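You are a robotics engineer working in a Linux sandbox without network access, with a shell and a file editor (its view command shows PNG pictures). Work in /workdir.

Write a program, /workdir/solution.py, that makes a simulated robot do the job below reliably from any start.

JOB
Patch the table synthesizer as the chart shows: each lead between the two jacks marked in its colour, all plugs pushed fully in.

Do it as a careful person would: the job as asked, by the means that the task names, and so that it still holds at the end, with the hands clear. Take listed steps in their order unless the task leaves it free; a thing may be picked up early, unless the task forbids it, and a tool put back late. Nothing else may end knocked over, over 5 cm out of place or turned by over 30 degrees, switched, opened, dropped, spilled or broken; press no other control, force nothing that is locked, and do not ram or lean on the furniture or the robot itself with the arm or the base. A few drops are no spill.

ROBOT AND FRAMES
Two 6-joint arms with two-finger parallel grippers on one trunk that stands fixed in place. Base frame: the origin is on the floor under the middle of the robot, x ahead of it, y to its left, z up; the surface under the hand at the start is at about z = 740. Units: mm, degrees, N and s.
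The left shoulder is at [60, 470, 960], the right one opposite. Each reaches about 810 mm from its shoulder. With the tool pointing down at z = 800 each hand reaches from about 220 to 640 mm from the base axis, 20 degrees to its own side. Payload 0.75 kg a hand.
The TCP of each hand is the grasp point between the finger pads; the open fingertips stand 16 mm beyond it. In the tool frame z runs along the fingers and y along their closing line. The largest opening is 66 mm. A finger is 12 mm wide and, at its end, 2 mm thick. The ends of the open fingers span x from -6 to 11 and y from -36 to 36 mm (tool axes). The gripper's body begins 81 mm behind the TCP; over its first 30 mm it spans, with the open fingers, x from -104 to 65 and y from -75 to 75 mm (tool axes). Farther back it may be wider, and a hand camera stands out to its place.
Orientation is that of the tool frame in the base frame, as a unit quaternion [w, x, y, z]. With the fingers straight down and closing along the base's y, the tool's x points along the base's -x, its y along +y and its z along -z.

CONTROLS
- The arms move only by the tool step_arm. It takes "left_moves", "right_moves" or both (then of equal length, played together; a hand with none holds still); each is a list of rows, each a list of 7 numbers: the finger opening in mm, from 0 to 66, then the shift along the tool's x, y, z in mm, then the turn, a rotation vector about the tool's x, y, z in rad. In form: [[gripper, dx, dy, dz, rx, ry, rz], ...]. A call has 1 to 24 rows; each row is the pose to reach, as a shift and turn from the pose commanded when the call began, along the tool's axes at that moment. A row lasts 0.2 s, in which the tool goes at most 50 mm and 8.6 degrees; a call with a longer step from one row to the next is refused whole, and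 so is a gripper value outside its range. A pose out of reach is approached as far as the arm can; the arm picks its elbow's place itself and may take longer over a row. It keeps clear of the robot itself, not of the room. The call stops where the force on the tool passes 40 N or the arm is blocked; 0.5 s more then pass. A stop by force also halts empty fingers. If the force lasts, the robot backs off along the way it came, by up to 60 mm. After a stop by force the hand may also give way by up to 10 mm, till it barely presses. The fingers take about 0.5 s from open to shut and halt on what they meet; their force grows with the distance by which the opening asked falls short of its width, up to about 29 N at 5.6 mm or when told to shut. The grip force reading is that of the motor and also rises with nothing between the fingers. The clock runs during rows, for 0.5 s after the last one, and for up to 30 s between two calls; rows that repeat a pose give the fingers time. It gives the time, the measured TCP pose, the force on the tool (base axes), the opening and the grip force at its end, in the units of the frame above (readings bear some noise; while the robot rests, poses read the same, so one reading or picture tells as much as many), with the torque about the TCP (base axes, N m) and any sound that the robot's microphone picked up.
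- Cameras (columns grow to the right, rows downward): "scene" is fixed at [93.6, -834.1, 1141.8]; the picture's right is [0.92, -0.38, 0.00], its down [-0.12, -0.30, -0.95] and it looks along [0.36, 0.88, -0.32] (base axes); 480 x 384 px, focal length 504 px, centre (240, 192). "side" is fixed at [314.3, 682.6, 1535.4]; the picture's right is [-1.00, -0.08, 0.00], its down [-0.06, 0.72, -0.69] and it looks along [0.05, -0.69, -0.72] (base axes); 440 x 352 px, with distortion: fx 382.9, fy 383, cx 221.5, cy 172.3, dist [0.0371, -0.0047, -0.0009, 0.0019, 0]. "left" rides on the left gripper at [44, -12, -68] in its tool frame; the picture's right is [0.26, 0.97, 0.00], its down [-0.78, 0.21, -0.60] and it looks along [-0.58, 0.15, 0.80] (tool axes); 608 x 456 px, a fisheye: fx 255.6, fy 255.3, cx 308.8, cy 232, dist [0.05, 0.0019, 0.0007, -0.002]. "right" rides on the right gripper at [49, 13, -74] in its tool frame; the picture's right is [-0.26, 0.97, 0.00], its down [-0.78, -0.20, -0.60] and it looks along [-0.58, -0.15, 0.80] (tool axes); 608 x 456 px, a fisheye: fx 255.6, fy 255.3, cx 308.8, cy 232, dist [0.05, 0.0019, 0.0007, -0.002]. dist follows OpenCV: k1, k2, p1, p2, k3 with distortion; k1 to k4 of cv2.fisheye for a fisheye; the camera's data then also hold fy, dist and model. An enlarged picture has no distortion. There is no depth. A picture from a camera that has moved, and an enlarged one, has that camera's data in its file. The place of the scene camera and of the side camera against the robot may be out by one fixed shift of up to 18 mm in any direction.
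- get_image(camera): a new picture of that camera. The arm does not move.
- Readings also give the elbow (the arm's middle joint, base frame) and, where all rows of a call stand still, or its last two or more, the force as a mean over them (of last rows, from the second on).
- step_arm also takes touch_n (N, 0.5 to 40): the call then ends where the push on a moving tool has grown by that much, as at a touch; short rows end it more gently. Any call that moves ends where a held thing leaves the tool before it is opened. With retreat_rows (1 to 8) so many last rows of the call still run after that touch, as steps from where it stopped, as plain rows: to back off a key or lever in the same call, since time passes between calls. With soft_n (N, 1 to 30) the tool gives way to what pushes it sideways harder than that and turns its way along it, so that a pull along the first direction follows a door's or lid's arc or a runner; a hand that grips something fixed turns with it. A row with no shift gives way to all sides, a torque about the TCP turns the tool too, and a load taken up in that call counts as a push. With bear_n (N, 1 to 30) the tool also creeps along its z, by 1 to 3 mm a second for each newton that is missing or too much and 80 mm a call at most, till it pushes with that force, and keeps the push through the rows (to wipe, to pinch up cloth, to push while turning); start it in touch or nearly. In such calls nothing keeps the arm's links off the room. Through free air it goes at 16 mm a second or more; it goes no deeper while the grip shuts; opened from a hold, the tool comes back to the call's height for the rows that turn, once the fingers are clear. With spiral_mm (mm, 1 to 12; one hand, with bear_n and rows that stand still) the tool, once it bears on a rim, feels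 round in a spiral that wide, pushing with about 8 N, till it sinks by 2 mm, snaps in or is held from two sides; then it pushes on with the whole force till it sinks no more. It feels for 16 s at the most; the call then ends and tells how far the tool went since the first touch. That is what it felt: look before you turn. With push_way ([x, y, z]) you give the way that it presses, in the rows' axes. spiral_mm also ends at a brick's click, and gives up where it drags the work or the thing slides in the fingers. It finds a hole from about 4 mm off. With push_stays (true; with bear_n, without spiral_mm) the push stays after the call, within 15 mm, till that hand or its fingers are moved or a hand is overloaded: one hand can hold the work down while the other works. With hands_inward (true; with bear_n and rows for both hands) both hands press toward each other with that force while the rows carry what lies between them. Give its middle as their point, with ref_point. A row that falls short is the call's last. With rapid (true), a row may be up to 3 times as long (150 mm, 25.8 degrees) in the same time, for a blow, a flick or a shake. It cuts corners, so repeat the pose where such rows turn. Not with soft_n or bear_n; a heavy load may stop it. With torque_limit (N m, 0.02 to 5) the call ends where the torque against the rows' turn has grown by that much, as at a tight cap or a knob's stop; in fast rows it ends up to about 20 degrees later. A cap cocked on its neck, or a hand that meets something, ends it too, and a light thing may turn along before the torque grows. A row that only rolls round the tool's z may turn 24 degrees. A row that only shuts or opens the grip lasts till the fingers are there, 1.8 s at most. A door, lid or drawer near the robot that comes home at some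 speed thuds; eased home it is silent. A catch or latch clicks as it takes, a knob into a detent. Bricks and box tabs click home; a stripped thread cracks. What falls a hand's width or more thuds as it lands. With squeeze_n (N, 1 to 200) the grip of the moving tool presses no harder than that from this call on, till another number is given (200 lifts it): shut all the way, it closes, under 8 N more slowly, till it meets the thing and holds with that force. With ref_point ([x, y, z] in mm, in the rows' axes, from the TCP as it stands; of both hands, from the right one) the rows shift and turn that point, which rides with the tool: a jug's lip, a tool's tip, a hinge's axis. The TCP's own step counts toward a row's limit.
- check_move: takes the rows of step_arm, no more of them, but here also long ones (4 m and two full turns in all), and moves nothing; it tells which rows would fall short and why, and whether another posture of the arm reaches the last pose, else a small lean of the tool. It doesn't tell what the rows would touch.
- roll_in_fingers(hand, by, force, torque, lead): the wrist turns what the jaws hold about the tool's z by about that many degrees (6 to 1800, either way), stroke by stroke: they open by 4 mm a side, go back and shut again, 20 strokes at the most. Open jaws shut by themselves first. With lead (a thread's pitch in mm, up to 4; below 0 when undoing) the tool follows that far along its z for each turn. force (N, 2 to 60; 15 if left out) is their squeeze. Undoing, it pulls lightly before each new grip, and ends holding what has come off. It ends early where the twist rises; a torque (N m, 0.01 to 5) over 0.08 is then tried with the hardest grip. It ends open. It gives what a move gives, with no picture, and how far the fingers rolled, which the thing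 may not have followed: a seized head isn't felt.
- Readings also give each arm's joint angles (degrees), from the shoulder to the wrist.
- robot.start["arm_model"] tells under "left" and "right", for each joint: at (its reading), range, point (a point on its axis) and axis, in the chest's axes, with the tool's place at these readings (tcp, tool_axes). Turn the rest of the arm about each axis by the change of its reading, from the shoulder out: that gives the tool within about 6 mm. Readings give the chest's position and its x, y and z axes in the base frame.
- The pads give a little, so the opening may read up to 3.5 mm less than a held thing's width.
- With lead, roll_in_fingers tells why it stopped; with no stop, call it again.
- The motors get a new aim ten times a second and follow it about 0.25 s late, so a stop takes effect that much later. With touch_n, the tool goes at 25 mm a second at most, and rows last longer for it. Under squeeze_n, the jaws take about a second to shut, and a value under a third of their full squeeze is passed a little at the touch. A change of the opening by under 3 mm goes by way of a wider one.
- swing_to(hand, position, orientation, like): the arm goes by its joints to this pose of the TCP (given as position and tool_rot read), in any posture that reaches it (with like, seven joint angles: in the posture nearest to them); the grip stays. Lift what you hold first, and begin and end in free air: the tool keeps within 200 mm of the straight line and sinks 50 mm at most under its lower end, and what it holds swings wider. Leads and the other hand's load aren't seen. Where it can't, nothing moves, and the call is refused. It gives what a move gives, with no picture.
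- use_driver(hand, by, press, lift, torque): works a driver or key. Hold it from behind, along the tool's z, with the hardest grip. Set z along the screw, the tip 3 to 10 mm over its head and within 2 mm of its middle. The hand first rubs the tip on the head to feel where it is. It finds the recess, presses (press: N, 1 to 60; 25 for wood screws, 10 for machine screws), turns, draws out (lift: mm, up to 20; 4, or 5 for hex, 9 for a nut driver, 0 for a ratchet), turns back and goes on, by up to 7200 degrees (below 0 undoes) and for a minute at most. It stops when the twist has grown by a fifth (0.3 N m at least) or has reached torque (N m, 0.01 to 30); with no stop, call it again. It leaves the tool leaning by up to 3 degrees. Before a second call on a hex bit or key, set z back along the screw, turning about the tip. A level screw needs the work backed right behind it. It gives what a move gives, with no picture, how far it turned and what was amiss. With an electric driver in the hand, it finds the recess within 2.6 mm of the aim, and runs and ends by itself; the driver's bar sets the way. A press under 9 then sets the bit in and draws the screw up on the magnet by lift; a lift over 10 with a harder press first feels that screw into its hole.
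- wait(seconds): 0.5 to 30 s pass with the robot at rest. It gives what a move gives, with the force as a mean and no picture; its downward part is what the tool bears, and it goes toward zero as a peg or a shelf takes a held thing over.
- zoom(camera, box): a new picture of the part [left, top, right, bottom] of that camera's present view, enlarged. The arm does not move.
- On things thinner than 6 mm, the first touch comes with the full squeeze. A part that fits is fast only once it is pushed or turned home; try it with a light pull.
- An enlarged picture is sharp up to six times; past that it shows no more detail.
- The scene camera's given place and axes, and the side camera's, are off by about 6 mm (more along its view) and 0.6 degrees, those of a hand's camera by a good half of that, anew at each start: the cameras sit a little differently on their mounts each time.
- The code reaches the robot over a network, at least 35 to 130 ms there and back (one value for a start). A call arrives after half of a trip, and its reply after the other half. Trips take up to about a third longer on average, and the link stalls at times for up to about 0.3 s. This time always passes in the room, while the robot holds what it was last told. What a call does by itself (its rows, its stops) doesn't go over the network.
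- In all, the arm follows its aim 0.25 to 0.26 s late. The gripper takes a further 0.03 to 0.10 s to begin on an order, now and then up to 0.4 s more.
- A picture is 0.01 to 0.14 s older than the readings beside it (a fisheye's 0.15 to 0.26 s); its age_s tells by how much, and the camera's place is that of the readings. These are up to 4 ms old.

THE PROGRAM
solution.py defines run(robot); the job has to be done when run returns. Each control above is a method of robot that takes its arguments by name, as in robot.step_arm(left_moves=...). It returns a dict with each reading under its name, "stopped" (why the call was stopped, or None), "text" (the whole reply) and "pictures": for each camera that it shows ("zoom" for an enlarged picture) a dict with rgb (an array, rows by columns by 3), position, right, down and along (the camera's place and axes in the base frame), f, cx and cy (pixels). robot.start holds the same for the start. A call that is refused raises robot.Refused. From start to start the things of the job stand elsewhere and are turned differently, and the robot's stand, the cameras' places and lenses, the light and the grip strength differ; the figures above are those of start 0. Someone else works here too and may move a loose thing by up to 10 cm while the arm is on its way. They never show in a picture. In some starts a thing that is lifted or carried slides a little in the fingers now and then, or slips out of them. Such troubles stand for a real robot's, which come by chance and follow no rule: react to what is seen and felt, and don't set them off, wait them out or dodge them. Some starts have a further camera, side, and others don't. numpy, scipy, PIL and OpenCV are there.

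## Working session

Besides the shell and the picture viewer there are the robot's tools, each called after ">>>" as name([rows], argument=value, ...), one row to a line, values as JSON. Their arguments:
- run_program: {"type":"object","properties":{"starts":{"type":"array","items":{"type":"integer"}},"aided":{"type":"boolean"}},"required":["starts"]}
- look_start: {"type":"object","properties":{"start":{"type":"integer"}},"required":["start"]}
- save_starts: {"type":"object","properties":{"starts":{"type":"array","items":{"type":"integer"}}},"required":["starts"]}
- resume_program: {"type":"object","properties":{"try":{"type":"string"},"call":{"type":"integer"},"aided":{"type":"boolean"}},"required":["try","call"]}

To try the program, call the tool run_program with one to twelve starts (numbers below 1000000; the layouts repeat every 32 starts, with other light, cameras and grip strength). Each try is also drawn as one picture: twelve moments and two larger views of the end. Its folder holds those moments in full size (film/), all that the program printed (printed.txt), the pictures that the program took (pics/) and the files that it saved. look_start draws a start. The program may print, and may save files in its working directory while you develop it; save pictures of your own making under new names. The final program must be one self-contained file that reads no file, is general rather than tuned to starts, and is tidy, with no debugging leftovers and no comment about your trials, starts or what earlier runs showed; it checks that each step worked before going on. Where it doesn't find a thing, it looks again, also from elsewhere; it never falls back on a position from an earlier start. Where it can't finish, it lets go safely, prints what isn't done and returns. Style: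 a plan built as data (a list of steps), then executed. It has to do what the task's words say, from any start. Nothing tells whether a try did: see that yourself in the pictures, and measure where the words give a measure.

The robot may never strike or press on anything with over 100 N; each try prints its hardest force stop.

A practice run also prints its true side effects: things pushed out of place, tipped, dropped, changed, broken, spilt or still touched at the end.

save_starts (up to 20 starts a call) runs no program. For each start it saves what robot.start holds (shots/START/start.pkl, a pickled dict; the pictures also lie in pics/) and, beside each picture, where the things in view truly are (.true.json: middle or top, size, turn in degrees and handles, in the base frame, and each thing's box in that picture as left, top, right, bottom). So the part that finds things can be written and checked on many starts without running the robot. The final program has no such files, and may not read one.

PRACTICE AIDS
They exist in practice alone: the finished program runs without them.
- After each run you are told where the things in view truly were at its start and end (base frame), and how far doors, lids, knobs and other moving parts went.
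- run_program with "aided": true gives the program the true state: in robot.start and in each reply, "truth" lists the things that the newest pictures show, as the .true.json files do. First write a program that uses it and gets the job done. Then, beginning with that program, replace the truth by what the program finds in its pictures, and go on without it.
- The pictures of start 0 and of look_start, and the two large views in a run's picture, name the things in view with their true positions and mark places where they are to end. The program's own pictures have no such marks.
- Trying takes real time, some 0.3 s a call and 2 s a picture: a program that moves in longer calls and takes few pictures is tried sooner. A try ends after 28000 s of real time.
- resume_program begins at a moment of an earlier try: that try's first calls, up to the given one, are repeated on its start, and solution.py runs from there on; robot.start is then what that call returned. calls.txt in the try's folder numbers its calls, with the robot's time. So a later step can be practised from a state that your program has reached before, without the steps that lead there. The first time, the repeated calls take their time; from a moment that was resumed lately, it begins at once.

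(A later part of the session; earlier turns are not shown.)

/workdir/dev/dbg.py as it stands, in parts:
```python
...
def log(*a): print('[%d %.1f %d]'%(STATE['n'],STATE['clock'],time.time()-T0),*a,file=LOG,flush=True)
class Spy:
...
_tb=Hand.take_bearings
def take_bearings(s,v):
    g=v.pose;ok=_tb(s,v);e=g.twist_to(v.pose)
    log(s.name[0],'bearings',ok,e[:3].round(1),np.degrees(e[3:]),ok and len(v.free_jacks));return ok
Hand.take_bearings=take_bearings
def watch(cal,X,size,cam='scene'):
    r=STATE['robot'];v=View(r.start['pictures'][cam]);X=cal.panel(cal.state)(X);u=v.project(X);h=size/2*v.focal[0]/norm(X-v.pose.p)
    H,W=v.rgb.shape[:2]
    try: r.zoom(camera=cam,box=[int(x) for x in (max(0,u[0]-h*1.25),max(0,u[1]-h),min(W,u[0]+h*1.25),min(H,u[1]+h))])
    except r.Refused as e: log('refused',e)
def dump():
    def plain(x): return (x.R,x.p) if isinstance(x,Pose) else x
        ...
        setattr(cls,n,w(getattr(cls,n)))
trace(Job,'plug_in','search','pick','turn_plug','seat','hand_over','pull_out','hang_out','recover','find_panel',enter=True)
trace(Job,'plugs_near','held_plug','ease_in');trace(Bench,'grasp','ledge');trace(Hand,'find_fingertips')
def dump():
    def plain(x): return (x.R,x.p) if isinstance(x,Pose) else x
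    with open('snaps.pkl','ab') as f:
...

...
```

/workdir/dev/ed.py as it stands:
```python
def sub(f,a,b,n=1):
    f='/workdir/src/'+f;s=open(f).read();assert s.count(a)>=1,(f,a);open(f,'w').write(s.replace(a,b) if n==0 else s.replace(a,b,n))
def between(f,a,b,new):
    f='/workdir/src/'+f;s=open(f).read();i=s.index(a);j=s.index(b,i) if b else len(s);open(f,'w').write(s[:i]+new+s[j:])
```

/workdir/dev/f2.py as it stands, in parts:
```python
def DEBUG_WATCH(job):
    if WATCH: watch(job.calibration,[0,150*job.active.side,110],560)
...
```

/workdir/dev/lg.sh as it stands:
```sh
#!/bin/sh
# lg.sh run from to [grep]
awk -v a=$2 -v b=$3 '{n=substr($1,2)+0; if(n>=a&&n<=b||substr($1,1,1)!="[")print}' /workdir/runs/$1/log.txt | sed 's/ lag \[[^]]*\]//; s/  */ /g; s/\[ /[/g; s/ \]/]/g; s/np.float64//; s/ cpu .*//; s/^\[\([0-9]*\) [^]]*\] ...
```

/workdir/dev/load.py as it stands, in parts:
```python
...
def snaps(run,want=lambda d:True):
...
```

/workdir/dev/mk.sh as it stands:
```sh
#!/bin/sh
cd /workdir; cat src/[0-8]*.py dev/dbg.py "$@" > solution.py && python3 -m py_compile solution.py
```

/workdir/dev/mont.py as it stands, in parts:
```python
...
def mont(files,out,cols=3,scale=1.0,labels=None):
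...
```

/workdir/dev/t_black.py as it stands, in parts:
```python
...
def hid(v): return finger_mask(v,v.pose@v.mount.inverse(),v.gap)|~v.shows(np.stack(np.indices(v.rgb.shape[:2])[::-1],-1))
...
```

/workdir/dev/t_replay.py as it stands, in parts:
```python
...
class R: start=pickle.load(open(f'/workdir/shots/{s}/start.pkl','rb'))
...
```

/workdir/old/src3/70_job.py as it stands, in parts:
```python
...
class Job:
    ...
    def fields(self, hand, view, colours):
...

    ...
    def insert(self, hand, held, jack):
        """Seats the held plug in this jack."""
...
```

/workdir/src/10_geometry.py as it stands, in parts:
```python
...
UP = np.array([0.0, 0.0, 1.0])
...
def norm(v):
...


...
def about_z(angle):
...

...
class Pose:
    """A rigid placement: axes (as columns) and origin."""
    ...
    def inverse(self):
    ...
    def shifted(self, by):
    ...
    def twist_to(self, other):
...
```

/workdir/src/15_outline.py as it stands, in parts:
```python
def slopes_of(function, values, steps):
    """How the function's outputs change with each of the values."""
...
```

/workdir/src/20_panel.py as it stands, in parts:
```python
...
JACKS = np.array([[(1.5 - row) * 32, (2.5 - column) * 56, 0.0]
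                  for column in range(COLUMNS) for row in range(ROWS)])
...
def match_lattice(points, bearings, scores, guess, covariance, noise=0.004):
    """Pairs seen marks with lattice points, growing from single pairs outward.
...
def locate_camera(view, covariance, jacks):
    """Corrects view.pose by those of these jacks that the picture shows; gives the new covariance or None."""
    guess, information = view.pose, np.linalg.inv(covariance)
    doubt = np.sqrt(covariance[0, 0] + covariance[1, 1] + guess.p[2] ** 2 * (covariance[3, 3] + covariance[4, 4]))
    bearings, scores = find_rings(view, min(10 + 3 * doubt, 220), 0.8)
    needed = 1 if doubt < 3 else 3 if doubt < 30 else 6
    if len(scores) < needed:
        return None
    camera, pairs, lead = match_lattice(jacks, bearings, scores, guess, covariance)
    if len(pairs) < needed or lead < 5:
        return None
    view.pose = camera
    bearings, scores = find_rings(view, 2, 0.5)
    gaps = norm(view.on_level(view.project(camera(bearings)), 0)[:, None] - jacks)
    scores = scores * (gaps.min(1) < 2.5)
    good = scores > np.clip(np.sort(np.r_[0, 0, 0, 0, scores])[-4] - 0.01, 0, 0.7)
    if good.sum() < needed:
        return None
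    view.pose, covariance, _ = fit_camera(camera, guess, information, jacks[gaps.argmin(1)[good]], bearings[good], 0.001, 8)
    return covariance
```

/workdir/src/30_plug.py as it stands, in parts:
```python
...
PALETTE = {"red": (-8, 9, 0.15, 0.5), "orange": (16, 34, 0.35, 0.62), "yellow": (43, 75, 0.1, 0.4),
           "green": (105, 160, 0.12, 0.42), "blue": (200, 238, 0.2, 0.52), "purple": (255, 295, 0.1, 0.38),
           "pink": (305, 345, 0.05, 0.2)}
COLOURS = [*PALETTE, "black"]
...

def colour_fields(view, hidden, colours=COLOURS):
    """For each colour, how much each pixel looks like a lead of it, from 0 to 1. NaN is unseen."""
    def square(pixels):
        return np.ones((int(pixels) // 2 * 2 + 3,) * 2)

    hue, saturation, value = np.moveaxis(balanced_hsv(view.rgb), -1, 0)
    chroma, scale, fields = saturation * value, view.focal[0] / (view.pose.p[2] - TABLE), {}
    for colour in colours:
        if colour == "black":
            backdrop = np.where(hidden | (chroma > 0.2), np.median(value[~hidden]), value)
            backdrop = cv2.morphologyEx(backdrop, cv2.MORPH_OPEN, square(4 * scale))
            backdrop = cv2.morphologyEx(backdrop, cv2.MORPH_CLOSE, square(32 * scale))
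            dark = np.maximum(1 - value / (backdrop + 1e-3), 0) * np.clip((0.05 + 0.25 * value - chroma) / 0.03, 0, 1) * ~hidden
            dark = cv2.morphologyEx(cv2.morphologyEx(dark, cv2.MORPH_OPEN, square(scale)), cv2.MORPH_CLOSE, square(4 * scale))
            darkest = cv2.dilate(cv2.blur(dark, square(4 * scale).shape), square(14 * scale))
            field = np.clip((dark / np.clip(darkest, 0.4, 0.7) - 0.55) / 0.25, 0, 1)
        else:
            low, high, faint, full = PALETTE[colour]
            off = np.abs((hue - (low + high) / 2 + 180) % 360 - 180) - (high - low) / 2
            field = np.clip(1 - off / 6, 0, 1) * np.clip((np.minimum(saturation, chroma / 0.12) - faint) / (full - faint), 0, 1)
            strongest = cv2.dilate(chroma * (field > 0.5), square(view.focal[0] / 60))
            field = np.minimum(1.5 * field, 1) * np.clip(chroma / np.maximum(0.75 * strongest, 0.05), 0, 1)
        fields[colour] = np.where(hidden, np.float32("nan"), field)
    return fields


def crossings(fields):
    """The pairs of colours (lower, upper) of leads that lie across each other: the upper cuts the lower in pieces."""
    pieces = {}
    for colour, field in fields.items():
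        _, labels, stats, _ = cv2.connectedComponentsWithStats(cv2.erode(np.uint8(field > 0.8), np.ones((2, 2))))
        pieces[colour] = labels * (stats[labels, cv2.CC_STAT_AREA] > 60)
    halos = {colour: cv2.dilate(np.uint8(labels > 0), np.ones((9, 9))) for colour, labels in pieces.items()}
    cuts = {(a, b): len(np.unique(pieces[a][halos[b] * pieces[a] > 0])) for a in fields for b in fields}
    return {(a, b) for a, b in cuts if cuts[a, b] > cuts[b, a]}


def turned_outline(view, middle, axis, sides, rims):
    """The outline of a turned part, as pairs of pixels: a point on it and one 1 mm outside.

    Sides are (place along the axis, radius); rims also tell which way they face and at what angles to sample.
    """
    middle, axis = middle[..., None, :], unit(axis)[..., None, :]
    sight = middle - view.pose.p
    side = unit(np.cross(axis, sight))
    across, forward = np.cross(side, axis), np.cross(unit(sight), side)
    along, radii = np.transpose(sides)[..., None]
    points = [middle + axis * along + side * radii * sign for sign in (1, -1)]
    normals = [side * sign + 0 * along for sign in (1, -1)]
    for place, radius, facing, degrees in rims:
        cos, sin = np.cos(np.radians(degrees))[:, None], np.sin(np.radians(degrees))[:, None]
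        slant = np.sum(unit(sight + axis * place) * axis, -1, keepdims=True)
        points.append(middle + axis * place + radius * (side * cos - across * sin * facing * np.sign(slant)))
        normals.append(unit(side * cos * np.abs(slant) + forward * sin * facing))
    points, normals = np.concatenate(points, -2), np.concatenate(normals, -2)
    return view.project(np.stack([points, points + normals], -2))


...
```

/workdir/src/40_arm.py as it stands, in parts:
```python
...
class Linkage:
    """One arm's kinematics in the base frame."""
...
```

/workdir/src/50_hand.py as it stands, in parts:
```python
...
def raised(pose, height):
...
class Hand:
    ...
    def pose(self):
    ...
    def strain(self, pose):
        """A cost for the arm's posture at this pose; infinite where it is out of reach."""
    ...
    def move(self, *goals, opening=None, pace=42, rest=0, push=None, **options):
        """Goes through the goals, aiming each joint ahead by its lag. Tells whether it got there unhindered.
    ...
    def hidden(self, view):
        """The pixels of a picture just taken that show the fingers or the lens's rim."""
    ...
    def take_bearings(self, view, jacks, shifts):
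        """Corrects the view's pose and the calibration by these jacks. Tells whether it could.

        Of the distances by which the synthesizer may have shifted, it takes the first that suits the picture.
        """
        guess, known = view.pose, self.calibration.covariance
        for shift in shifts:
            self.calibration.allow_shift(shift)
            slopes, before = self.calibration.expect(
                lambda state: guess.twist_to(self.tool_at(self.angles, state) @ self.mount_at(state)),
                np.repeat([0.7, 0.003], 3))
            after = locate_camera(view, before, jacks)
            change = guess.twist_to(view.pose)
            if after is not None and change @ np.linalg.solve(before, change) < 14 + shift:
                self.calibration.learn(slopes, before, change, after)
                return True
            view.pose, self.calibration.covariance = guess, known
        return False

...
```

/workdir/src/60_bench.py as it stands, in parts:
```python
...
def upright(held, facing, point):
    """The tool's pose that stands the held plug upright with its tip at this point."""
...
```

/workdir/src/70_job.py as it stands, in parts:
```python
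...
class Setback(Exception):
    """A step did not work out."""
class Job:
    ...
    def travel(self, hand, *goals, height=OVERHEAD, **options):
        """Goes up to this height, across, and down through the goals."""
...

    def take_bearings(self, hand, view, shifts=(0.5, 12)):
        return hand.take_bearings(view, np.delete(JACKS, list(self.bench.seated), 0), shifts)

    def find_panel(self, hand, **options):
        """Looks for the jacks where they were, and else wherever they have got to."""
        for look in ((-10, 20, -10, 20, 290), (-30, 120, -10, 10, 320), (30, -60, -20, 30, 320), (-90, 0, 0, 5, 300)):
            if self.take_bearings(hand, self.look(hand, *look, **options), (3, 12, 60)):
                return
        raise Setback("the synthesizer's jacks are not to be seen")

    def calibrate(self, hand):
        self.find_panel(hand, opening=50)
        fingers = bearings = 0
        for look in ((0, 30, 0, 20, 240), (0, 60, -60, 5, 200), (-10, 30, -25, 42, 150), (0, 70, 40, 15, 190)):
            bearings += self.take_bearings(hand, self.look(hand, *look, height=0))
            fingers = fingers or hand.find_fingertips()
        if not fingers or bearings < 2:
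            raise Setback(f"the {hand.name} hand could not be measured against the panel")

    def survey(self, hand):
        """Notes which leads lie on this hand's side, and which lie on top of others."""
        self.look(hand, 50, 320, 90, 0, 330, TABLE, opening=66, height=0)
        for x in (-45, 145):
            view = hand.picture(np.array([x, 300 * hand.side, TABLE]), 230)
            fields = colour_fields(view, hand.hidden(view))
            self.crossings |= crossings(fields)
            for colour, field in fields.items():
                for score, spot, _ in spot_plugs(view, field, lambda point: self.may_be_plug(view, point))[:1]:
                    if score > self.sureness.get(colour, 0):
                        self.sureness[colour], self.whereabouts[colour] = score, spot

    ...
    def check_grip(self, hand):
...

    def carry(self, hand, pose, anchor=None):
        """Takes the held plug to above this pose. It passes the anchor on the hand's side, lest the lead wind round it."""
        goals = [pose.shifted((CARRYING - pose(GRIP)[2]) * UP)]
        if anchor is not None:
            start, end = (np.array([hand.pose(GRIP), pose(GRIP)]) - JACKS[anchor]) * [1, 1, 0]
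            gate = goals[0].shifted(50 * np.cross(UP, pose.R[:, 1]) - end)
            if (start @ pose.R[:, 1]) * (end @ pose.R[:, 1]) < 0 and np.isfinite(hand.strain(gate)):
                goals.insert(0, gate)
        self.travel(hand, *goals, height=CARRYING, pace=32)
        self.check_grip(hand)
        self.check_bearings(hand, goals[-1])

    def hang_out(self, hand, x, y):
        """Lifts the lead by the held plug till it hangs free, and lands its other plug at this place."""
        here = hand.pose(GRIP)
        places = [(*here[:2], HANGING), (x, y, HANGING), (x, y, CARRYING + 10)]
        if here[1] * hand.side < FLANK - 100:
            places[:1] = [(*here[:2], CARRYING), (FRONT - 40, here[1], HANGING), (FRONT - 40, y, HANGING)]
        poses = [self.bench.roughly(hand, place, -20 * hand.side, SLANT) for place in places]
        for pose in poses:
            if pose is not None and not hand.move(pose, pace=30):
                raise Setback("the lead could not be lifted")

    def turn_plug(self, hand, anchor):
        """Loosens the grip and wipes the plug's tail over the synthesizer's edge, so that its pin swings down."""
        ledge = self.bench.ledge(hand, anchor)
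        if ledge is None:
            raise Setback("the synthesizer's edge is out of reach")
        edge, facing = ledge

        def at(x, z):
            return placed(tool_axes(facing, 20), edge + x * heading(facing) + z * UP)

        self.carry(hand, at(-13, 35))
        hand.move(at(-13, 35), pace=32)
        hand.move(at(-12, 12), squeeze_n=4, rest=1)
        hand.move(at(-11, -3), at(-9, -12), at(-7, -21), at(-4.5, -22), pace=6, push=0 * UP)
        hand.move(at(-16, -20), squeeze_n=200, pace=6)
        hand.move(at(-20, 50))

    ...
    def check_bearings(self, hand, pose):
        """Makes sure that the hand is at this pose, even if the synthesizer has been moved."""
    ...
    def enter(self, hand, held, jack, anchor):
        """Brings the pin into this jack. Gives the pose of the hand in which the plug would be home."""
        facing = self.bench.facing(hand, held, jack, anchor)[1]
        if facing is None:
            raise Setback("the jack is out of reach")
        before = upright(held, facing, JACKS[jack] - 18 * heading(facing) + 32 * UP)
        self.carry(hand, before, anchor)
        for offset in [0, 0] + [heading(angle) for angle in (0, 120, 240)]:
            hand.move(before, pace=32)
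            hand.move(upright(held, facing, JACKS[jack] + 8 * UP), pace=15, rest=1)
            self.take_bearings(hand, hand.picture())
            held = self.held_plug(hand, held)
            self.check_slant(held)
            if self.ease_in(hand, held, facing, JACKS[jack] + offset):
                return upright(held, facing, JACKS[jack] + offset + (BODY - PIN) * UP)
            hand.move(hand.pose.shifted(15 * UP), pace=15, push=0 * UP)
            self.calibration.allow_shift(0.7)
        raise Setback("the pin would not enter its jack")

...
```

```bash
cd /workdir/dev && W=200 sh lg.sh 016_start29 93 96; python3 - <<'E'
from load import *
s=pickle.load(open('/workdir/shots/29/start.pkl','rb'));L=Linkage(s['arm_model']['right'],s['chest position']);print(L.crook,np.degrees(L.limits),L.lengths)
def calls(run):
    f=open(f'../runs/{run}/calls.pkl','rb');o=[]
    while 1:
        try:o.append(pickle.load(f))
        except EOFError:return o
for c in calls('016_start29'):
    if c['n'] in (93,95): print(np.degrees(c['q']),c['reply']['right_joint angles'])
for c in calls('016_start14'):
    if 'out of reach' in c['reply']['text']: print(c['n'],np.degrees(c['aims'][:,2]).min(),[l for l in c['reply']['text'].split('\n') if 'reach' in l])
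for r in ('016_start29','016_start2','016_start19'): print(sorted(round(np.degrees(c['aims'][:,2]).min(),1).item() for c in calls(r))[:8])
E
```

```text
93 r move [51.1 139.1 67.7] err [0.1 -1.7 -4.6] [-0.9 -0.2 0.1] F [-4.2, -8.3, 0.2] gap 10.8 23.1 strain 0.0 {'rest': 1, 'pace': 30}
94 r bearings True [1.3 1.1 3.5] [0.11 -0.24 -0.15] 4
95 r move [52.1 140.3 36.] err [1. -0.5 0.7] [-0.4 -0.3 0.1] F [0.8, 1.1, 1.1] gap 10.8 22.8 strain 0.0 {'pace': 15, 'rest': 1}
96 r bearings True [-0.5 -0.2 -0.3] [0.07 0.05 -0.07] 4
0.1960737184075011 [[-175.  175.]
 [-104.   70.]
 [   2.  178.]
 [-175.  175.]
 [-105.  126.]
 [-175.  175.]] [305.83 299.94 199.72]
[-56.92  59.6   36.56  28.95  53.56 -43.05] [56.9, 59.7, 0.0, 36.4, -28.8, 53.7, 42.9]
[-56.91  61.28  39.7   30.47  48.86 -45.92] [56.9, 61.2, 0.0, 39.8, -30.3, 48.8, 45.7]
335 43.06077407259302 ['right hand out of reach, approached as far as the arm can: row 2 (row 2: the arm is stretched; short by 47.0 mm and 3.0 degrees)']
337 38.08047243791133 ['right hand out of reach, approached as far as the arm can: row 1 (row 1: the arm is stretched; short by 39.0 mm and 1.0 degrees)']
345 36.87707126385842 ['right hand out of reach, approached as far as the arm can: row 6 (row 6: joint 2 at its end (1 is at the shoulder); short by 4.0 mm and 8.0 degrees)']
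[11.2, 11.2, 22.8, 22.9, 25.8, 26.1, 27.4, 35.3]
[11.3, 11.4, 11.5, 23.5, 30.8, 34.4, 35.1, 35.3]
[21.8, 27.6, 28.1, 28.6, 28.6, 29.3, 32.3, 38.1]
```

```bash
cd /workdir/dev && python3 - <<'E'
from ed import *
sub('20_panel.py','match_lattice(jacks, bearings, scores, guess, covariance)','match_lattice(jacks if doubt < 30 else JACKS, bearings, scores, guess, covariance)')
sub('20_panel.py','needed = 1 if doubt < 3 else','needed = 1 if doubt < 4 else')
sub('50_hand.py','np.repeat([0.7, 0.003], 3))','[0.7, 0.7, 1.2, 0.003, 0.003, 0.003])')
sub('70_job.py','shifts=(0.5, 12)','shifts=(0.5, 1.5)')
between('70_job.py','    def find_panel(','    def calibrate','''    def find_panel(self, hand, **options):
        """Looks for the jacks wherever they may have got to and, if too few of them show, near where they were."""
        for shift in (50, 5):
            for look in ((-10, 20, -10, 20, 290), (-30, 120, -10, 10, 320), (30, -60, -20, 30, 320), (-90, 0, 0, 5, 300)):
                if self.take_bearings(hand, self.look(hand, *look, **options), [shift]):
                    return
        raise Setback("the synthesizer's jacks are not to be seen")

''')
between('70_job.py','    def carry(','    def hang_out','''    def carry(self, hand, pose, anchor=None):
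        """Takes the held plug to this pose. It keeps the anchor ahead of the fingers, lest the lead wind round them."""
        goals = [raised(pose, CARRYING), pose]
        if anchor is not None:
            start, end = (np.array([hand.pose(GRIP), pose(GRIP)]) - JACKS[anchor]) * [1, 1, 0]
            gate = goals[0].shifted(50 * np.cross(UP, pose.R[:, 1]) - end)
            if (start @ pose.R[:, 1]) * (end @ pose.R[:, 1]) < 0 and np.isfinite(hand.strain(gate)):
                goals.insert(0, gate)
        self.travel(hand, *goals, height=CARRYING, pace=32)
        self.check_grip(hand)
        self.check_bearings(hand, pose)

''')
sub('70_job.py','''        self.carry(hand, at(-13, 35))
''','''        self.carry(hand, at(-13, 100))
''')
sub('70_job.py','''            hand.move(before, pace=32)
            hand.move(upright(held, facing, JACKS[jack] + 8 * UP), pace=15, rest=1)''','''            hand.move(before, upright(held, facing, JACKS[jack] + 8 * UP), pace=15, rest=1)''')
E
(python3 t_replay.py 016_start29 > /tmp/a) & (python3 t_replay.py 016_start19 > /tmp/b;python3 t_replay.py 016_start14 >> /tmp/b); wait; cat /tmp/a /tmp/b
# wide search on late pictures
cat > t_wide.py <<'E'
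from load import *
rng=np.random.default_rng(0)
for run in ('016_start29','016_start14'):
  for v in snaps(run,lambda d:d['tag']=='inspect' and d['fisheye']):
    true=v.pose;res=[]
    for k in range(6):
        def cam(x): return Pose(about_z(x[2]),[x[0],x[1],0]).inverse()@true
        x0=rng.normal(size=3)*[15,15,.04];g=cam(x0);S=slopes_of(lambda x:g.twist_to(cam(x)),x0,[.1,.1,1e-3])*[50,50,.17]
        v.pose=g;r=locate_camera(v,S@S.T+np.diag(np.square([3,3,1.2,.003,.003,.01])),JACKS[[2,4,10,13,14,18,22,23]])
        res.append(None if r is None else round(float(norm(v.pose.p-true.p)),1))
    print(run,v.n,res)
E
python3 t_wide.py
```

```text
94 r check_bearings True [0.5] [1.2 1.2 4.5] [ 0.1 -0.2 -0.2] panel [469.7 -82.6 797.7] 5.08 0.0s
120 l check_bearings True [0.5] [ 1.6 -0.4  0.4] [ 0.  -0.1  0.1] panel [469.6 -81.7 797.5] 5.08 0.0s
386 r check_bearings True [0.5] [ 1.3 -1.   0.2] [-0.1 -0.1 -0.1] panel [469.9 -81.4 797.4] 5.06 0.0s
644 r check_bearings False [0.5, 1.5] [0. 0. 0.] [0. 0. 0.] panel [470.5 -81.4 797.6] 5.15 0.0s
rms [0.53 0.43 0.81 0.07 0.05 0.09] 62 panel [469.9 -81.2 797.4] 5.02
387 r check_bearings False [0.5, 1.5] [0. 0. 0.] [0. 0. 0.] panel [400.9   4.3 795.2] 7.93 0.0s
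389 r enter True [0.5] [3.  0.4 0.3] [ 0.  -0.   0.3] panel [399.8   4.  795.2] 7.74 0.0s
677 r check_bearings True [0.5] [ 2.1  0.4 -0. ] [-0.1 -0.1  0.3] panel [398.6   3.4 795.4] 7.23 0.0s
890 l check_bearings True [0.5] [ 1.2 -1.   0.7] [-0.1 -0.   0.1] panel [397.4   3.7 795.5] 6.76 0.0s
rms [0.58 0.36 0.35 0.06 0.04 0.08] 88 panel [398.    3.  795.5] 6.73
501 l check_bearings False [0.5, 1.5] [0. 0. 0.] [0. 0. 0.] panel [374.3  13.5 794.5] -2.54 0.0s
rms [0.35 0.33 0.46 0.05 0.05 0.06] 64 panel [374.5  12.7 795. ] -2.46
016_start29 695 [None, None, None, None, None, None]
016_start29 698 [None, None, None, None, None, None]
016_start29 702 [None, None, None, None, None, None]
016_start29 705 [None, None, None, None, None, None]
016_start14 691 [None, None, None, None, None, None]
016_start14 694 [None, None, None, None, None, None]
016_start14 698 [None, None, None, None, None, None]
016_start14 701 [None, None, None, None, None, None]
```

```bash
cd /workdir/dev && python3 - <<'E'
from ed import *
sub('20_panel.py','if good.sum() < needed:','if good.sum() < min(needed, 2):')
E
python3 t_wide.py; cat > t_cross.py <<'E'
from load import *
from t_black import hid
for run in sorted(glob.glob('../runs/01[56]_*')):
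    run=run.split('/')[-1];X=set()
    for v in snaps(run,lambda d:d['by']=='survey'): X|=crossings(colour_fields(v,hid(v)))
    old=[l for l in open(f'../runs/{run}/log.txt') if "set()" in l or "{('" in l]
    print(run,X,'   OLD',old[0].split('} ')[-1].strip() if old else '')
E
python3 t_cross.py
```

```text
016_start29 695 [0.4, 0.4, 0.4, 0.4, 0.4, 0.4]
016_start29 698 [None, None, None, None, None, None]
016_start29 702 [0.9, 0.8, 0.9, 0.9, 0.9, 0.9]
016_start29 705 [None, None, None, None, None, None]
016_start14 691 [0.1, 0.1, 0.1, 0.1, 0.1, 0.1]
016_start14 694 [None, None, None, None, None, None]
016_start14 698 [0.2, 0.2, 0.2, 0.2, 0.2, 0.2]
016_start14 701 [0.1, 0.2, 0.1, 0.2, 0.2, 0.1]
015_start34 set()    OLD 
015_start37 set()    OLD 
015_start40 set()    OLD 
015_start41 set()    OLD 
015_start42 set()    OLD 
015_start43 set()    OLD 
015_start46 set()    OLD 
015_start47 set()    OLD 
015_start48 set()    OLD 
015_start49 set()    OLD 
015_start52 set()    OLD 
015_start53 set()    OLD 
016_start14 {('pink', 'black'), ('black', 'red'), ('black', 'blue'), ('orange', 'red'), ('black', 'green'), ('black', 'orange')}    OLD {('pink', 'black'), ('orange', 'red')}
016_start19 {('black', 'red'), ('black', 'pink'), ('black', 'blue'), ('black', 'green'), ('black', 'orange'), ('black', 'yellow')}    OLD set()
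016_start2 {('black', 'red'), ('black', 'blue'), ('black', 'orange'), ('red', 'orange'), ('black', 'yellow'), ('black', 'pink'), ('black', 'green'), ('black', 'purple')}    OLD {('red', 'orange')}
016_start29 {('black', 'red'), ('black', 'pink'), ('black', 'green'), ('black', 'orange')}    OLD set()
```

```bash
cd /workdir/dev && python3 - <<'E'
from ed import *
sub('30_plug.py','''def colour_fields(view, hidden, colours=COLOURS):
    """For each colour, how much each pixel looks like a lead of it, from 0 to 1. NaN is unseen."""''','''def colour_fields(view, hidden, colours=COLOURS, darkness=0.4):
    """For each colour, how much each pixel looks like a lead of it, from 0 to 1. NaN is unseen.

    A black lead is taken to be darker than its backdrop by at least the part `darkness`.
    """''')
sub('30_plug.py','np.clip(darkest, 0.4, 0.7)','np.clip(darkest, darkness, 0.7)')
sub('70_job.py','''            fields = colour_fields(view, hand.hidden(view))
            self.crossings''','''            fields = colour_fields(view, hand.hidden(view), darkness=0.7)
            self.crossings''')
E
sed -i "s/colour_fields(v,hid(v))/colour_fields(v,hid(v),darkness=.7)/; s/d\['by'\]=='survey'/d['by']=='survey' or '015' in run and d['by']=='experiment' and not d['fisheye']/" t_cross.py; python3 t_cross.py; cat f3.py | head -20
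```

```text
015_start34 {('red', 'orange')}    OLD 
015_start37 {('red', 'green'), ('black', 'purple')}    OLD 
015_start40 {('black', 'yellow'), ('black', 'orange'), ('black', 'blue'), ('black', 'green')}    OLD 
015_start41 {('red', 'orange'), ('yellow', 'blue'), ('orange', 'black'), ('black', 'pink')}    OLD 
015_start42 {('black', 'blue'), ('red', 'green'), ('black', 'green')}    OLD 
015_start43 {('blue', 'yellow'), ('black', 'orange'), ('orange', 'red')}    OLD 
015_start46 {('black', 'orange')}    OLD 
015_start47 {('black', 'blue'), ('black', 'pink')}    OLD 
015_start48 {('black', 'purple'), ('purple', 'orange'), ('orange', 'red')}    OLD 
015_start49 {('black', 'yellow'), ('black', 'blue'), ('black', 'green')}    OLD 
015_start52 {('black', 'green')}    OLD 
015_start53 {('black', 'pink')}    OLD 
016_start14 {('orange', 'red'), ('pink', 'black')}    OLD {('pink', 'black'), ('orange', 'red')}
016_start19 set()    OLD set()
016_start2 {('red', 'orange')}    OLD {('red', 'orange')}
016_start29 set()    OLD set()
def experiment(robot):
    job=Job(robot);L,R=job.hands
    for h in (L,R):
        job.calibrate(h)
        STATE['tag']='survey'
        job.look(h,50,340,90,0,330,TABLE,opening=66,height=0)
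        for x in (-45,145): h.picture(np.array([x,330*h.side,TABLE]),np.array([220,190]))
        STATE['tag']=None
    job.read_chart();print({k:tuple(map(int,v)) for k,v in job.patches.items()})
def run(robot):
    try: experiment(Spy(robot))
    except Exception: log(traceback.format_exc());print('EXC')
    dump()
```

```bash
cd /workdir/dev && python3 - <<'E'
from ed import *
between('30_plug.py','''    pieces = {}
''','def turned_outline','''    def cuts(lower, upper):
        near, areas = (np.bincount(pieces[lower].ravel(), weights.ravel())[1:] for weights in (halos[upper], 1 - halos[upper]))
        return np.sum((near > 0) & (areas > 50))

    pieces = {}
    for colour, field in fields.items():
        _, labels, stats, _ = cv2.connectedComponentsWithStats(cv2.erode(np.uint8(field > 0.8), np.ones((2, 2))))
        pieces[colour] = labels * (stats[labels, cv2.CC_STAT_AREA] > 60)
    halos = {colour: cv2.dilate(np.uint8(labels > 0), np.ones((9, 9))) for colour, labels in pieces.items()}
    return {(a, b) for a in fields for b in fields if cuts(a, b) > cuts(b, a)}


''')
E
python3 t_cross.py
```

```text
015_start34 {('red', 'orange')}    OLD 
015_start37 {('red', 'green')}    OLD 
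015_start40 {('black', 'yellow'), ('green', 'black'), ('black', 'blue'), ('black', 'orange')}    OLD 
015_start41 {('red', 'orange'), ('green', 'black'), ('black', 'pink'), ('yellow', 'blue'), ('orange', 'black')}    OLD 
015_start42 {('blue', 'black'), ('red', 'green'), ('black', 'green')}    OLD 
015_start43 {('green', 'black'), ('black', 'orange'), ('blue', 'yellow'), ('orange', 'black'), ('orange', 'red')}    OLD 
015_start46 {('black', 'orange')}    OLD 
015_start47 {('black', 'blue'), ('black', 'pink')}    OLD 
015_start48 {('blue', 'black'), ('purple', 'orange'), ('purple', 'black'), ('orange', 'red')}    OLD 
015_start49 {('black', 'yellow'), ('black', 'green')}    OLD 
015_start52 {('green', 'black')}    OLD 
015_start53 {('blue', 'black'), ('green', 'black')}    OLD 
016_start14 {('orange', 'red'), ('pink', 'black')}    OLD {('pink', 'black'), ('orange', 'red')}
016_start19 set()    OLD set()
016_start2 {('red', 'orange')}    OLD {('red', 'orange')}
016_start29 set()    OLD set()
```

```bash
cd /workdir/dev && python3 - <<'E'
from load import *
from t_black import hid
ims=[]
for run,k in (('015_start40',0),('015_start40',2),('015_start43',2),('015_start47',1)):
    v=snaps(run,lambda d:d['by']=='experiment' and not d['fisheye'])[k]
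    f=colour_fields(v,hid(v),['black'],.7)['black']
    ims+=[v.rgb[...,::-1].copy(),cv2.cvtColor(np.uint8(np.nan_to_num(f,nan=.3)*255),cv2.COLOR_GRAY2BGR)]
mont(ims,'/workdir/view/a.png',4,.7)
E
```

```text
(no output)
```

View /workdir/view/a.png

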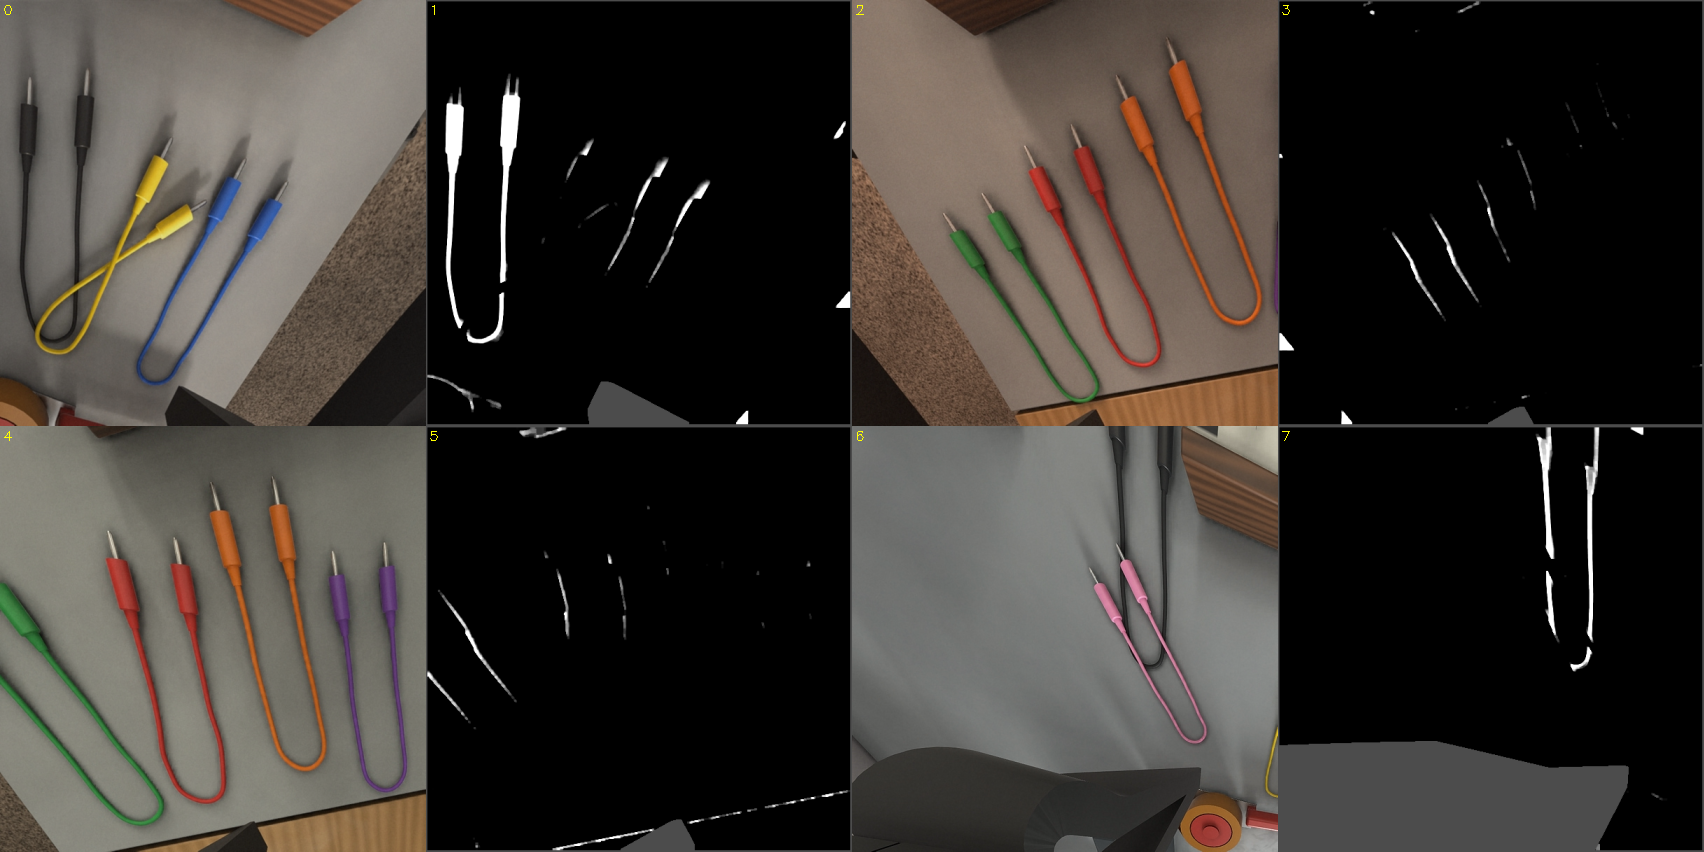

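```bash
cd /workdir/dev && python3 - <<'E'
from ed import *
between('30_plug.py','''    def cuts(lower''','def turned_outline','''    shadows = cv2.dilate(np.uint8(np.any([fields[colour] > 0.5 for colour in PALETTE], 0)), np.ones((17, 17)))
    pieces = {}
    for colour, field in fields.items():
        labels = cv2.connectedComponents(cv2.erode(np.uint8(field > 0.8), np.ones((2, 2))))[1]
        areas = np.bincount(labels.ravel(), 1 - 1.3 * (colour == "black") * shadows.ravel())
        pieces[colour] = labels * (areas[labels] > 40)
    halos = {colour: cv2.dilate(np.uint8(labels > 0), np.ones((9, 9))) for colour, labels in pieces.items()}
    cuts = {(a, b): len(np.unique(pieces[a][halos[b] * pieces[a] > 0])) for a in fields for b in fields}
    return {(a, b) for a, b in cuts if cuts[a, b] > cuts[b, a]}


''')
E
python3 t_cross.py
python3 - <<'E'
s=open('dbg.py').read()
s=s.replace('''def take_bearings(s,v):
    g=v.pose;ok=_tb(s,v);e=g.twist_to(v.pose)
    log(s.name[0],'bearings',ok,e[:3].round(1),np.degrees(e[3:]),ok and len(v.free_jacks));return ok''','''def take_bearings(s,v,j,sh):
    g=v.pose;ok=_tb(s,v,j,sh);e=g.twist_to(v.pose);st=s.calibration.state
    log(s.name[0],'bearings',ok,e[:3].round(1),np.degrees(e[3:]),sh,'panel',st[:3].round(1),np.degrees(st[3]).round(2));return ok''')
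s=s.replace("'hang_out','recover','find_panel',enter=True)","'hang_out','recover','find_panel','inspect',enter=True)").replace("'held_plug','ease_in')","'held_plug','ease_in','heights_of_plugs','order','sight')")
s=s[:s.index('def DEBUG_WATCH')]+'''
def wrap(n,before=None,after=None):
    f=getattr(Job,n)
    def g(s,*a,**k):
        if before: before(s,*a)
        r=f(s,*a,**k)
        if after: after(s,*a)
        return r
    g.__name__=n;setattr(Job,n,g)
def _w(s,*a):
    if WATCH: watch(s.calibration,[0,0,0],520)
    dump()
wrap('plug_in',lambda s,c:STATE.update(tag=c),_w);wrap('recover',_w);wrap('inspect',lambda s:STATE.update(tag='inspect'),_w)
wrap('order',lambda s:log(s.whereabouts,s.sureness,s.crossings))
import builtins
def print(*a,**k):
    builtins.print(*([] if k else [STATE['n']]),*a,**k)
    if not k and '-' in a: log('SETBACK',*a)
_run=run
def run(robot):
    try: _run(Spy(robot))
    except Exception: log(traceback.format_exc());print('EXC')
    dump()
WATCH=1
'''
open('dbg.py','w').write(s)
E
echo "TIME_LIMIT=1100" > f4.py; cd ..; sh dev/mk.sh dev/f4.py; python3 -m pyflakes solution.py 2>&1 | head; ls dev
```

```text
015_start34 {('red', 'orange')}    OLD 
015_start37 {('red', 'green')}    OLD 
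015_start40 {('black', 'blue'), ('black', 'yellow')}    OLD 
015_start41 {('orange', 'black'), ('black', 'pink'), ('red', 'orange')}    OLD 
015_start42 {('red', 'green')}    OLD 
015_start43 {('blue', 'yellow'), ('orange', 'red')}    OLD 
015_start46 set()    OLD 
015_start47 {('black', 'pink'), ('black', 'blue')}    OLD 
015_start48 {('purple', 'orange'), ('orange', 'red')}    OLD 
015_start49 {('black', 'yellow')}    OLD 
015_start52 set()    OLD 
015_start53 set()    OLD 
016_start14 {('pink', 'black'), ('orange', 'red')}    OLD {('pink', 'black'), ('orange', 'red')}
016_start19 set()    OLD set()
016_start2 {('red', 'orange')}    OLD {('red', 'orange')}
016_start29 set()    OLD set()
python3.13: No module named pyflakes
an1.py
cal.pkl
cal1.py
cal2.py
cal3.py
cl.py
dbg.py
e1.py
e2.py
e3.py
e4.py
e_common.py
ed.py
f1.py
f2.py
f3.py
f4.py
fing.pkl
fing.py
fing2.py
fld.py
geo0.py
kfit.py
kin0.py
lagfit.py
lagfit2.py
lagfit3.py
lagfit4.py
lg.sh
lib0.py
load.py
mk.sh
mont.py
parse.py
r1.py
show.py
sum.sh
t2.py
t3.py
t4.py
t5.py
t6.py
t7.py
t_bias.py
t_black.py
t_chart0.py
t_chart1.py
t_chart2.py
t_chart3.py
t_cross.py
t_cross0.py
t_find.py
t_insp.py
t_lay.py
t_replay.py
t_replay2.py
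t_wide.py
wat.pyTraceback (most recent call last):
  File "<stdin>", line 8, in <module>
ValueError: substring not found
```

```bash
cd /workdir/dev && sed -i 's/areas\[labels\] > 40/areas[labels] > 60/' ../src/30_plug.py && python3 - <<'E'
s=open('dbg.py').read()
s=s.replace('''def take_bearings(s,v):
    g=v.pose;ok=_tb(s,v);e=g.twist_to(v.pose)
    log(s.name[0],'bearings',ok,e[:3].round(1),np.degrees(e[3:]),ok and len(v.free_jacks));return ok''','''def take_bearings(s,v,j,sh):
    g=v.pose;ok=_tb(s,v,j,sh);e=g.twist_to(v.pose);st=s.calibration.state
    log(s.name[0],'bearings',ok,e[:3].round(1),np.degrees(e[3:]),sh,'panel',st[:3].round(1),np.degrees(st[3]).round(2));return ok''')
s=s.replace("'hang_out','recover','find_panel',enter=True)","'hang_out','recover','find_panel','inspect',enter=True)").replace("'held_plug','ease_in')","'held_plug','ease_in','heights_of_plugs','order','sight')")
s+='''
def wrap(n,before=None,after=None):
    f=getattr(Job,n)
    def g(s,*a,**k):
        if before: before(s,*a)
        r=f(s,*a,**k)
        if after: after(s,*a)
        return r
    g.__name__=n;setattr(Job,n,g)
def _w(s,*a):
    if WATCH: watch(s.calibration,[0,0,0],520)
    dump()
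wrap('plug_in',lambda s,c:STATE.update(tag=c),_w);wrap('recover',_w);wrap('inspect',lambda s:STATE.update(tag='inspect'),_w)
wrap('order',lambda s:log(s.whereabouts,s.sureness,s.crossings))
import builtins
def print(*a,**k):
    builtins.print(*([] if k else [STATE['n']]),*a,**k)
    if not k and '-' in a: log('SETBACK',*a)
_run=run
def run(robot):
    try: _run(Spy(robot))
    except Exception: log(traceback.format_exc());print('EXC')
    dump()
WATCH=1
'''
open('dbg.py','w').write(s)
E
cat t_lay.py | head -30; python3 -c "
import json;d=json.load(open('/workdir/shots/3/pics/000_scene.true.json'));print(json.dumps(d)[:900])"
```

```text
from load import *
import collections
P=collections.defaultdict(list)
for s in range(32):
    T={}
    for f in glob.glob(f'../shots/{s}/pics/*.true.json'):
        d=json.load(open(f));d=d if isinstance(d,list) else d.get('things',d)
        for t in d: T[(t['name'],tuple(t.get('middle',t.get('top'))))]=t
    if s==0: print([t for t in T.values() if 'synth' in t['name'] or 'red p' in t['name']])
    sy=[t for t in T.values() if 'synth' in t['name']][0]
    m=np.array(sy.get('middle',sy.get('top')));a=sy['turn']
    print(s,m[:2],a,end=' | ')
    for t in T.values():
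        if 'lead' in t['name'] or 'plug' in t['name']: P[t['name']].append((s,np.array(t['middle'])-m,a))
pickle.dump(P,open('lay.pkl','wb'))
{"time_s": 0.0, "things": [{"name": "red patch lead", "centre": [469.0, -421.0, 743.0], "corners": [[446.0, -350.0, 746.0], [459.0, -477.0, 742.0], [486.0, -479.0, 742.0], [483.0, -348.0, 746.0]], "top_z": 746.0, "box": [262, 43, 291, 85]}, {"name": "red plug", "centre": [444.0, -327.0, 746.0], "size": [12.0, 12.0, 50.0], "yaw": 132.0, "tilt": 90, "foot_top_z": [740.0, 752.0], "box": [269, 85, 276, 101]}, {"name": "red plug", "centre": [482.0, -325.0, 746.0], "size": [12.0, 12.0, 50.0], "yaw": 24.0, "tilt": 90, "foot_top_z": [740.0, 752.0], "box": [255, 80, 263, 97]}, {"name": "yellow patch lead", "centre": [448.0, 317.0, 743.0], "corners": [[433.0, 375.0, 742.0], [427.0, 246.0, 746.0], [465.0, 245.0, 746.0], [465.0, 371.0, 742.0]], "top_z": 746.0, "box": [135, 290, 176, 350]}, {"name": "yellow plug", "centre": [426.0, 223.0, 746.0], "size": [12.0, 12.0, 50.0], "yaw": 35.0, "tilt": 90, "
```

```bash
cd /workdir/dev && python3 -c "
import json
for s in (2,29,19):
  d=json.load(open(f'/workdir/shots/{s}/pics/000_scene.true.json'));print([t for t in d['things'] if 'synth' in t['name']])"
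```

```text
[]
[]
[]
```

```bash
cd /workdir/dev && python3 -c "
import json,glob
for s in (2,29):
  T={t['name']:t for f in glob.glob(f'/workdir/shots/{s}/pics/*.true.json') for t in json.load(open(f))['things']}
  print([t for n,t in T.items() if 'lead' not in n and 'plug' not in n][:6] if s==2 else list(T))"; grep -h "bearings\|\] \[.*'" ../runs/01[56]*/log.txt | grep -v bearings | cut -c1-200 | head
```

```text
[]
['red patch lead', 'red plug', 'yellow patch lead', 'yellow plug', 'pink patch lead', 'pink plug', 'green patch lead', 'green plug', 'purple patch lead', 'purple plug', 'blue patch lead']
[1 2.4 2] r move [-112.6 -450.1  183.7] err [ 0.4 -0.7  0.2] [ 0.6  0.1 -0.1] F [3.0, 0.5, 1.3] gap 65.9 0.0 strain 0.0 {'rest': 1}
[2 4.2 3] l move [-67.9  45.2 196.6] err [-0.4  1.3  2.5] [ 0.2 -0.1  0.1] F [-1.8, 3.8, -1.0] gap 49.9 0.1 strain 0.0 {'rest': 1, 'opening': 50}
[4 6.0 9] l move [-38.2  43.6 149.7] err [-0.2  0.4 -0.3] [-0.1  0.1 -0.1] F [-4.4, 6.5, -1.4] gap 49.9 0.2 strain 0.0 {'rest': 1}
[7 9.3 19] l move [ 14.3  55.2 116.4] err [-0.2 -1.   0.2] [-0.3 -0.   0.2] F [-5.7, 5.9, -1.0] gap 49.9 0.1 strain 0.0 {'rest': 1}
[9 13.0 26] l move [-27.   49.6  67.3] err [-0.1 -0.   0.8] [ 0.1 -0.1  0.1] F [2.1, -5.0, -1.8] gap 49.9 0.1 strain 0.0 {'rest': 1}
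[11 16.1 32] l move [-10.3  72.7 107.8] err [ 1.1 -1.4  0.7] [-0.3  0.2 -0.4] F [-4.9, 5.7, -1.1] gap 49.9 0.1 strain 0.0 {'rest': 1}
[13 19.1 40] l move [ 36.4 344.4 186.3] err [-3.   0.6 -2. ] [-0.7  0.2  0. ] F [4.8, -2.3, 0.6] gap 65.9 0.1 strain 0.0 {'rest': 1, 'opening': 66}
[17 22.9 56] l move [-71.1 461.8 182.8] err [-0.9 -1.2 -0.6] [-0.5 -0.   0.5] F [4.0, -1.0, 1.7] gap 65.9 0.1 strain 0.0 {'rest': 1}
[18 26.2 59] r move [-69.8 -46.4 190.1] err [-0.9 -3.7 -2.8] [-0.6  0.3 -0.2] F [-2.8, -4.9, -1.1] gap 49.9 0.1 strain 0.0 {'rest': 1, 'opening': 50}
[20 28.1 65] r move [-38.  -42.7 145.5] err [ 0.1  1.3 -3.1] [-0.4 -0.   0.2] F [-4.4, -5.8, -0.9] gap 49.9 0.1 strain 0.0 {'rest': 1}
```

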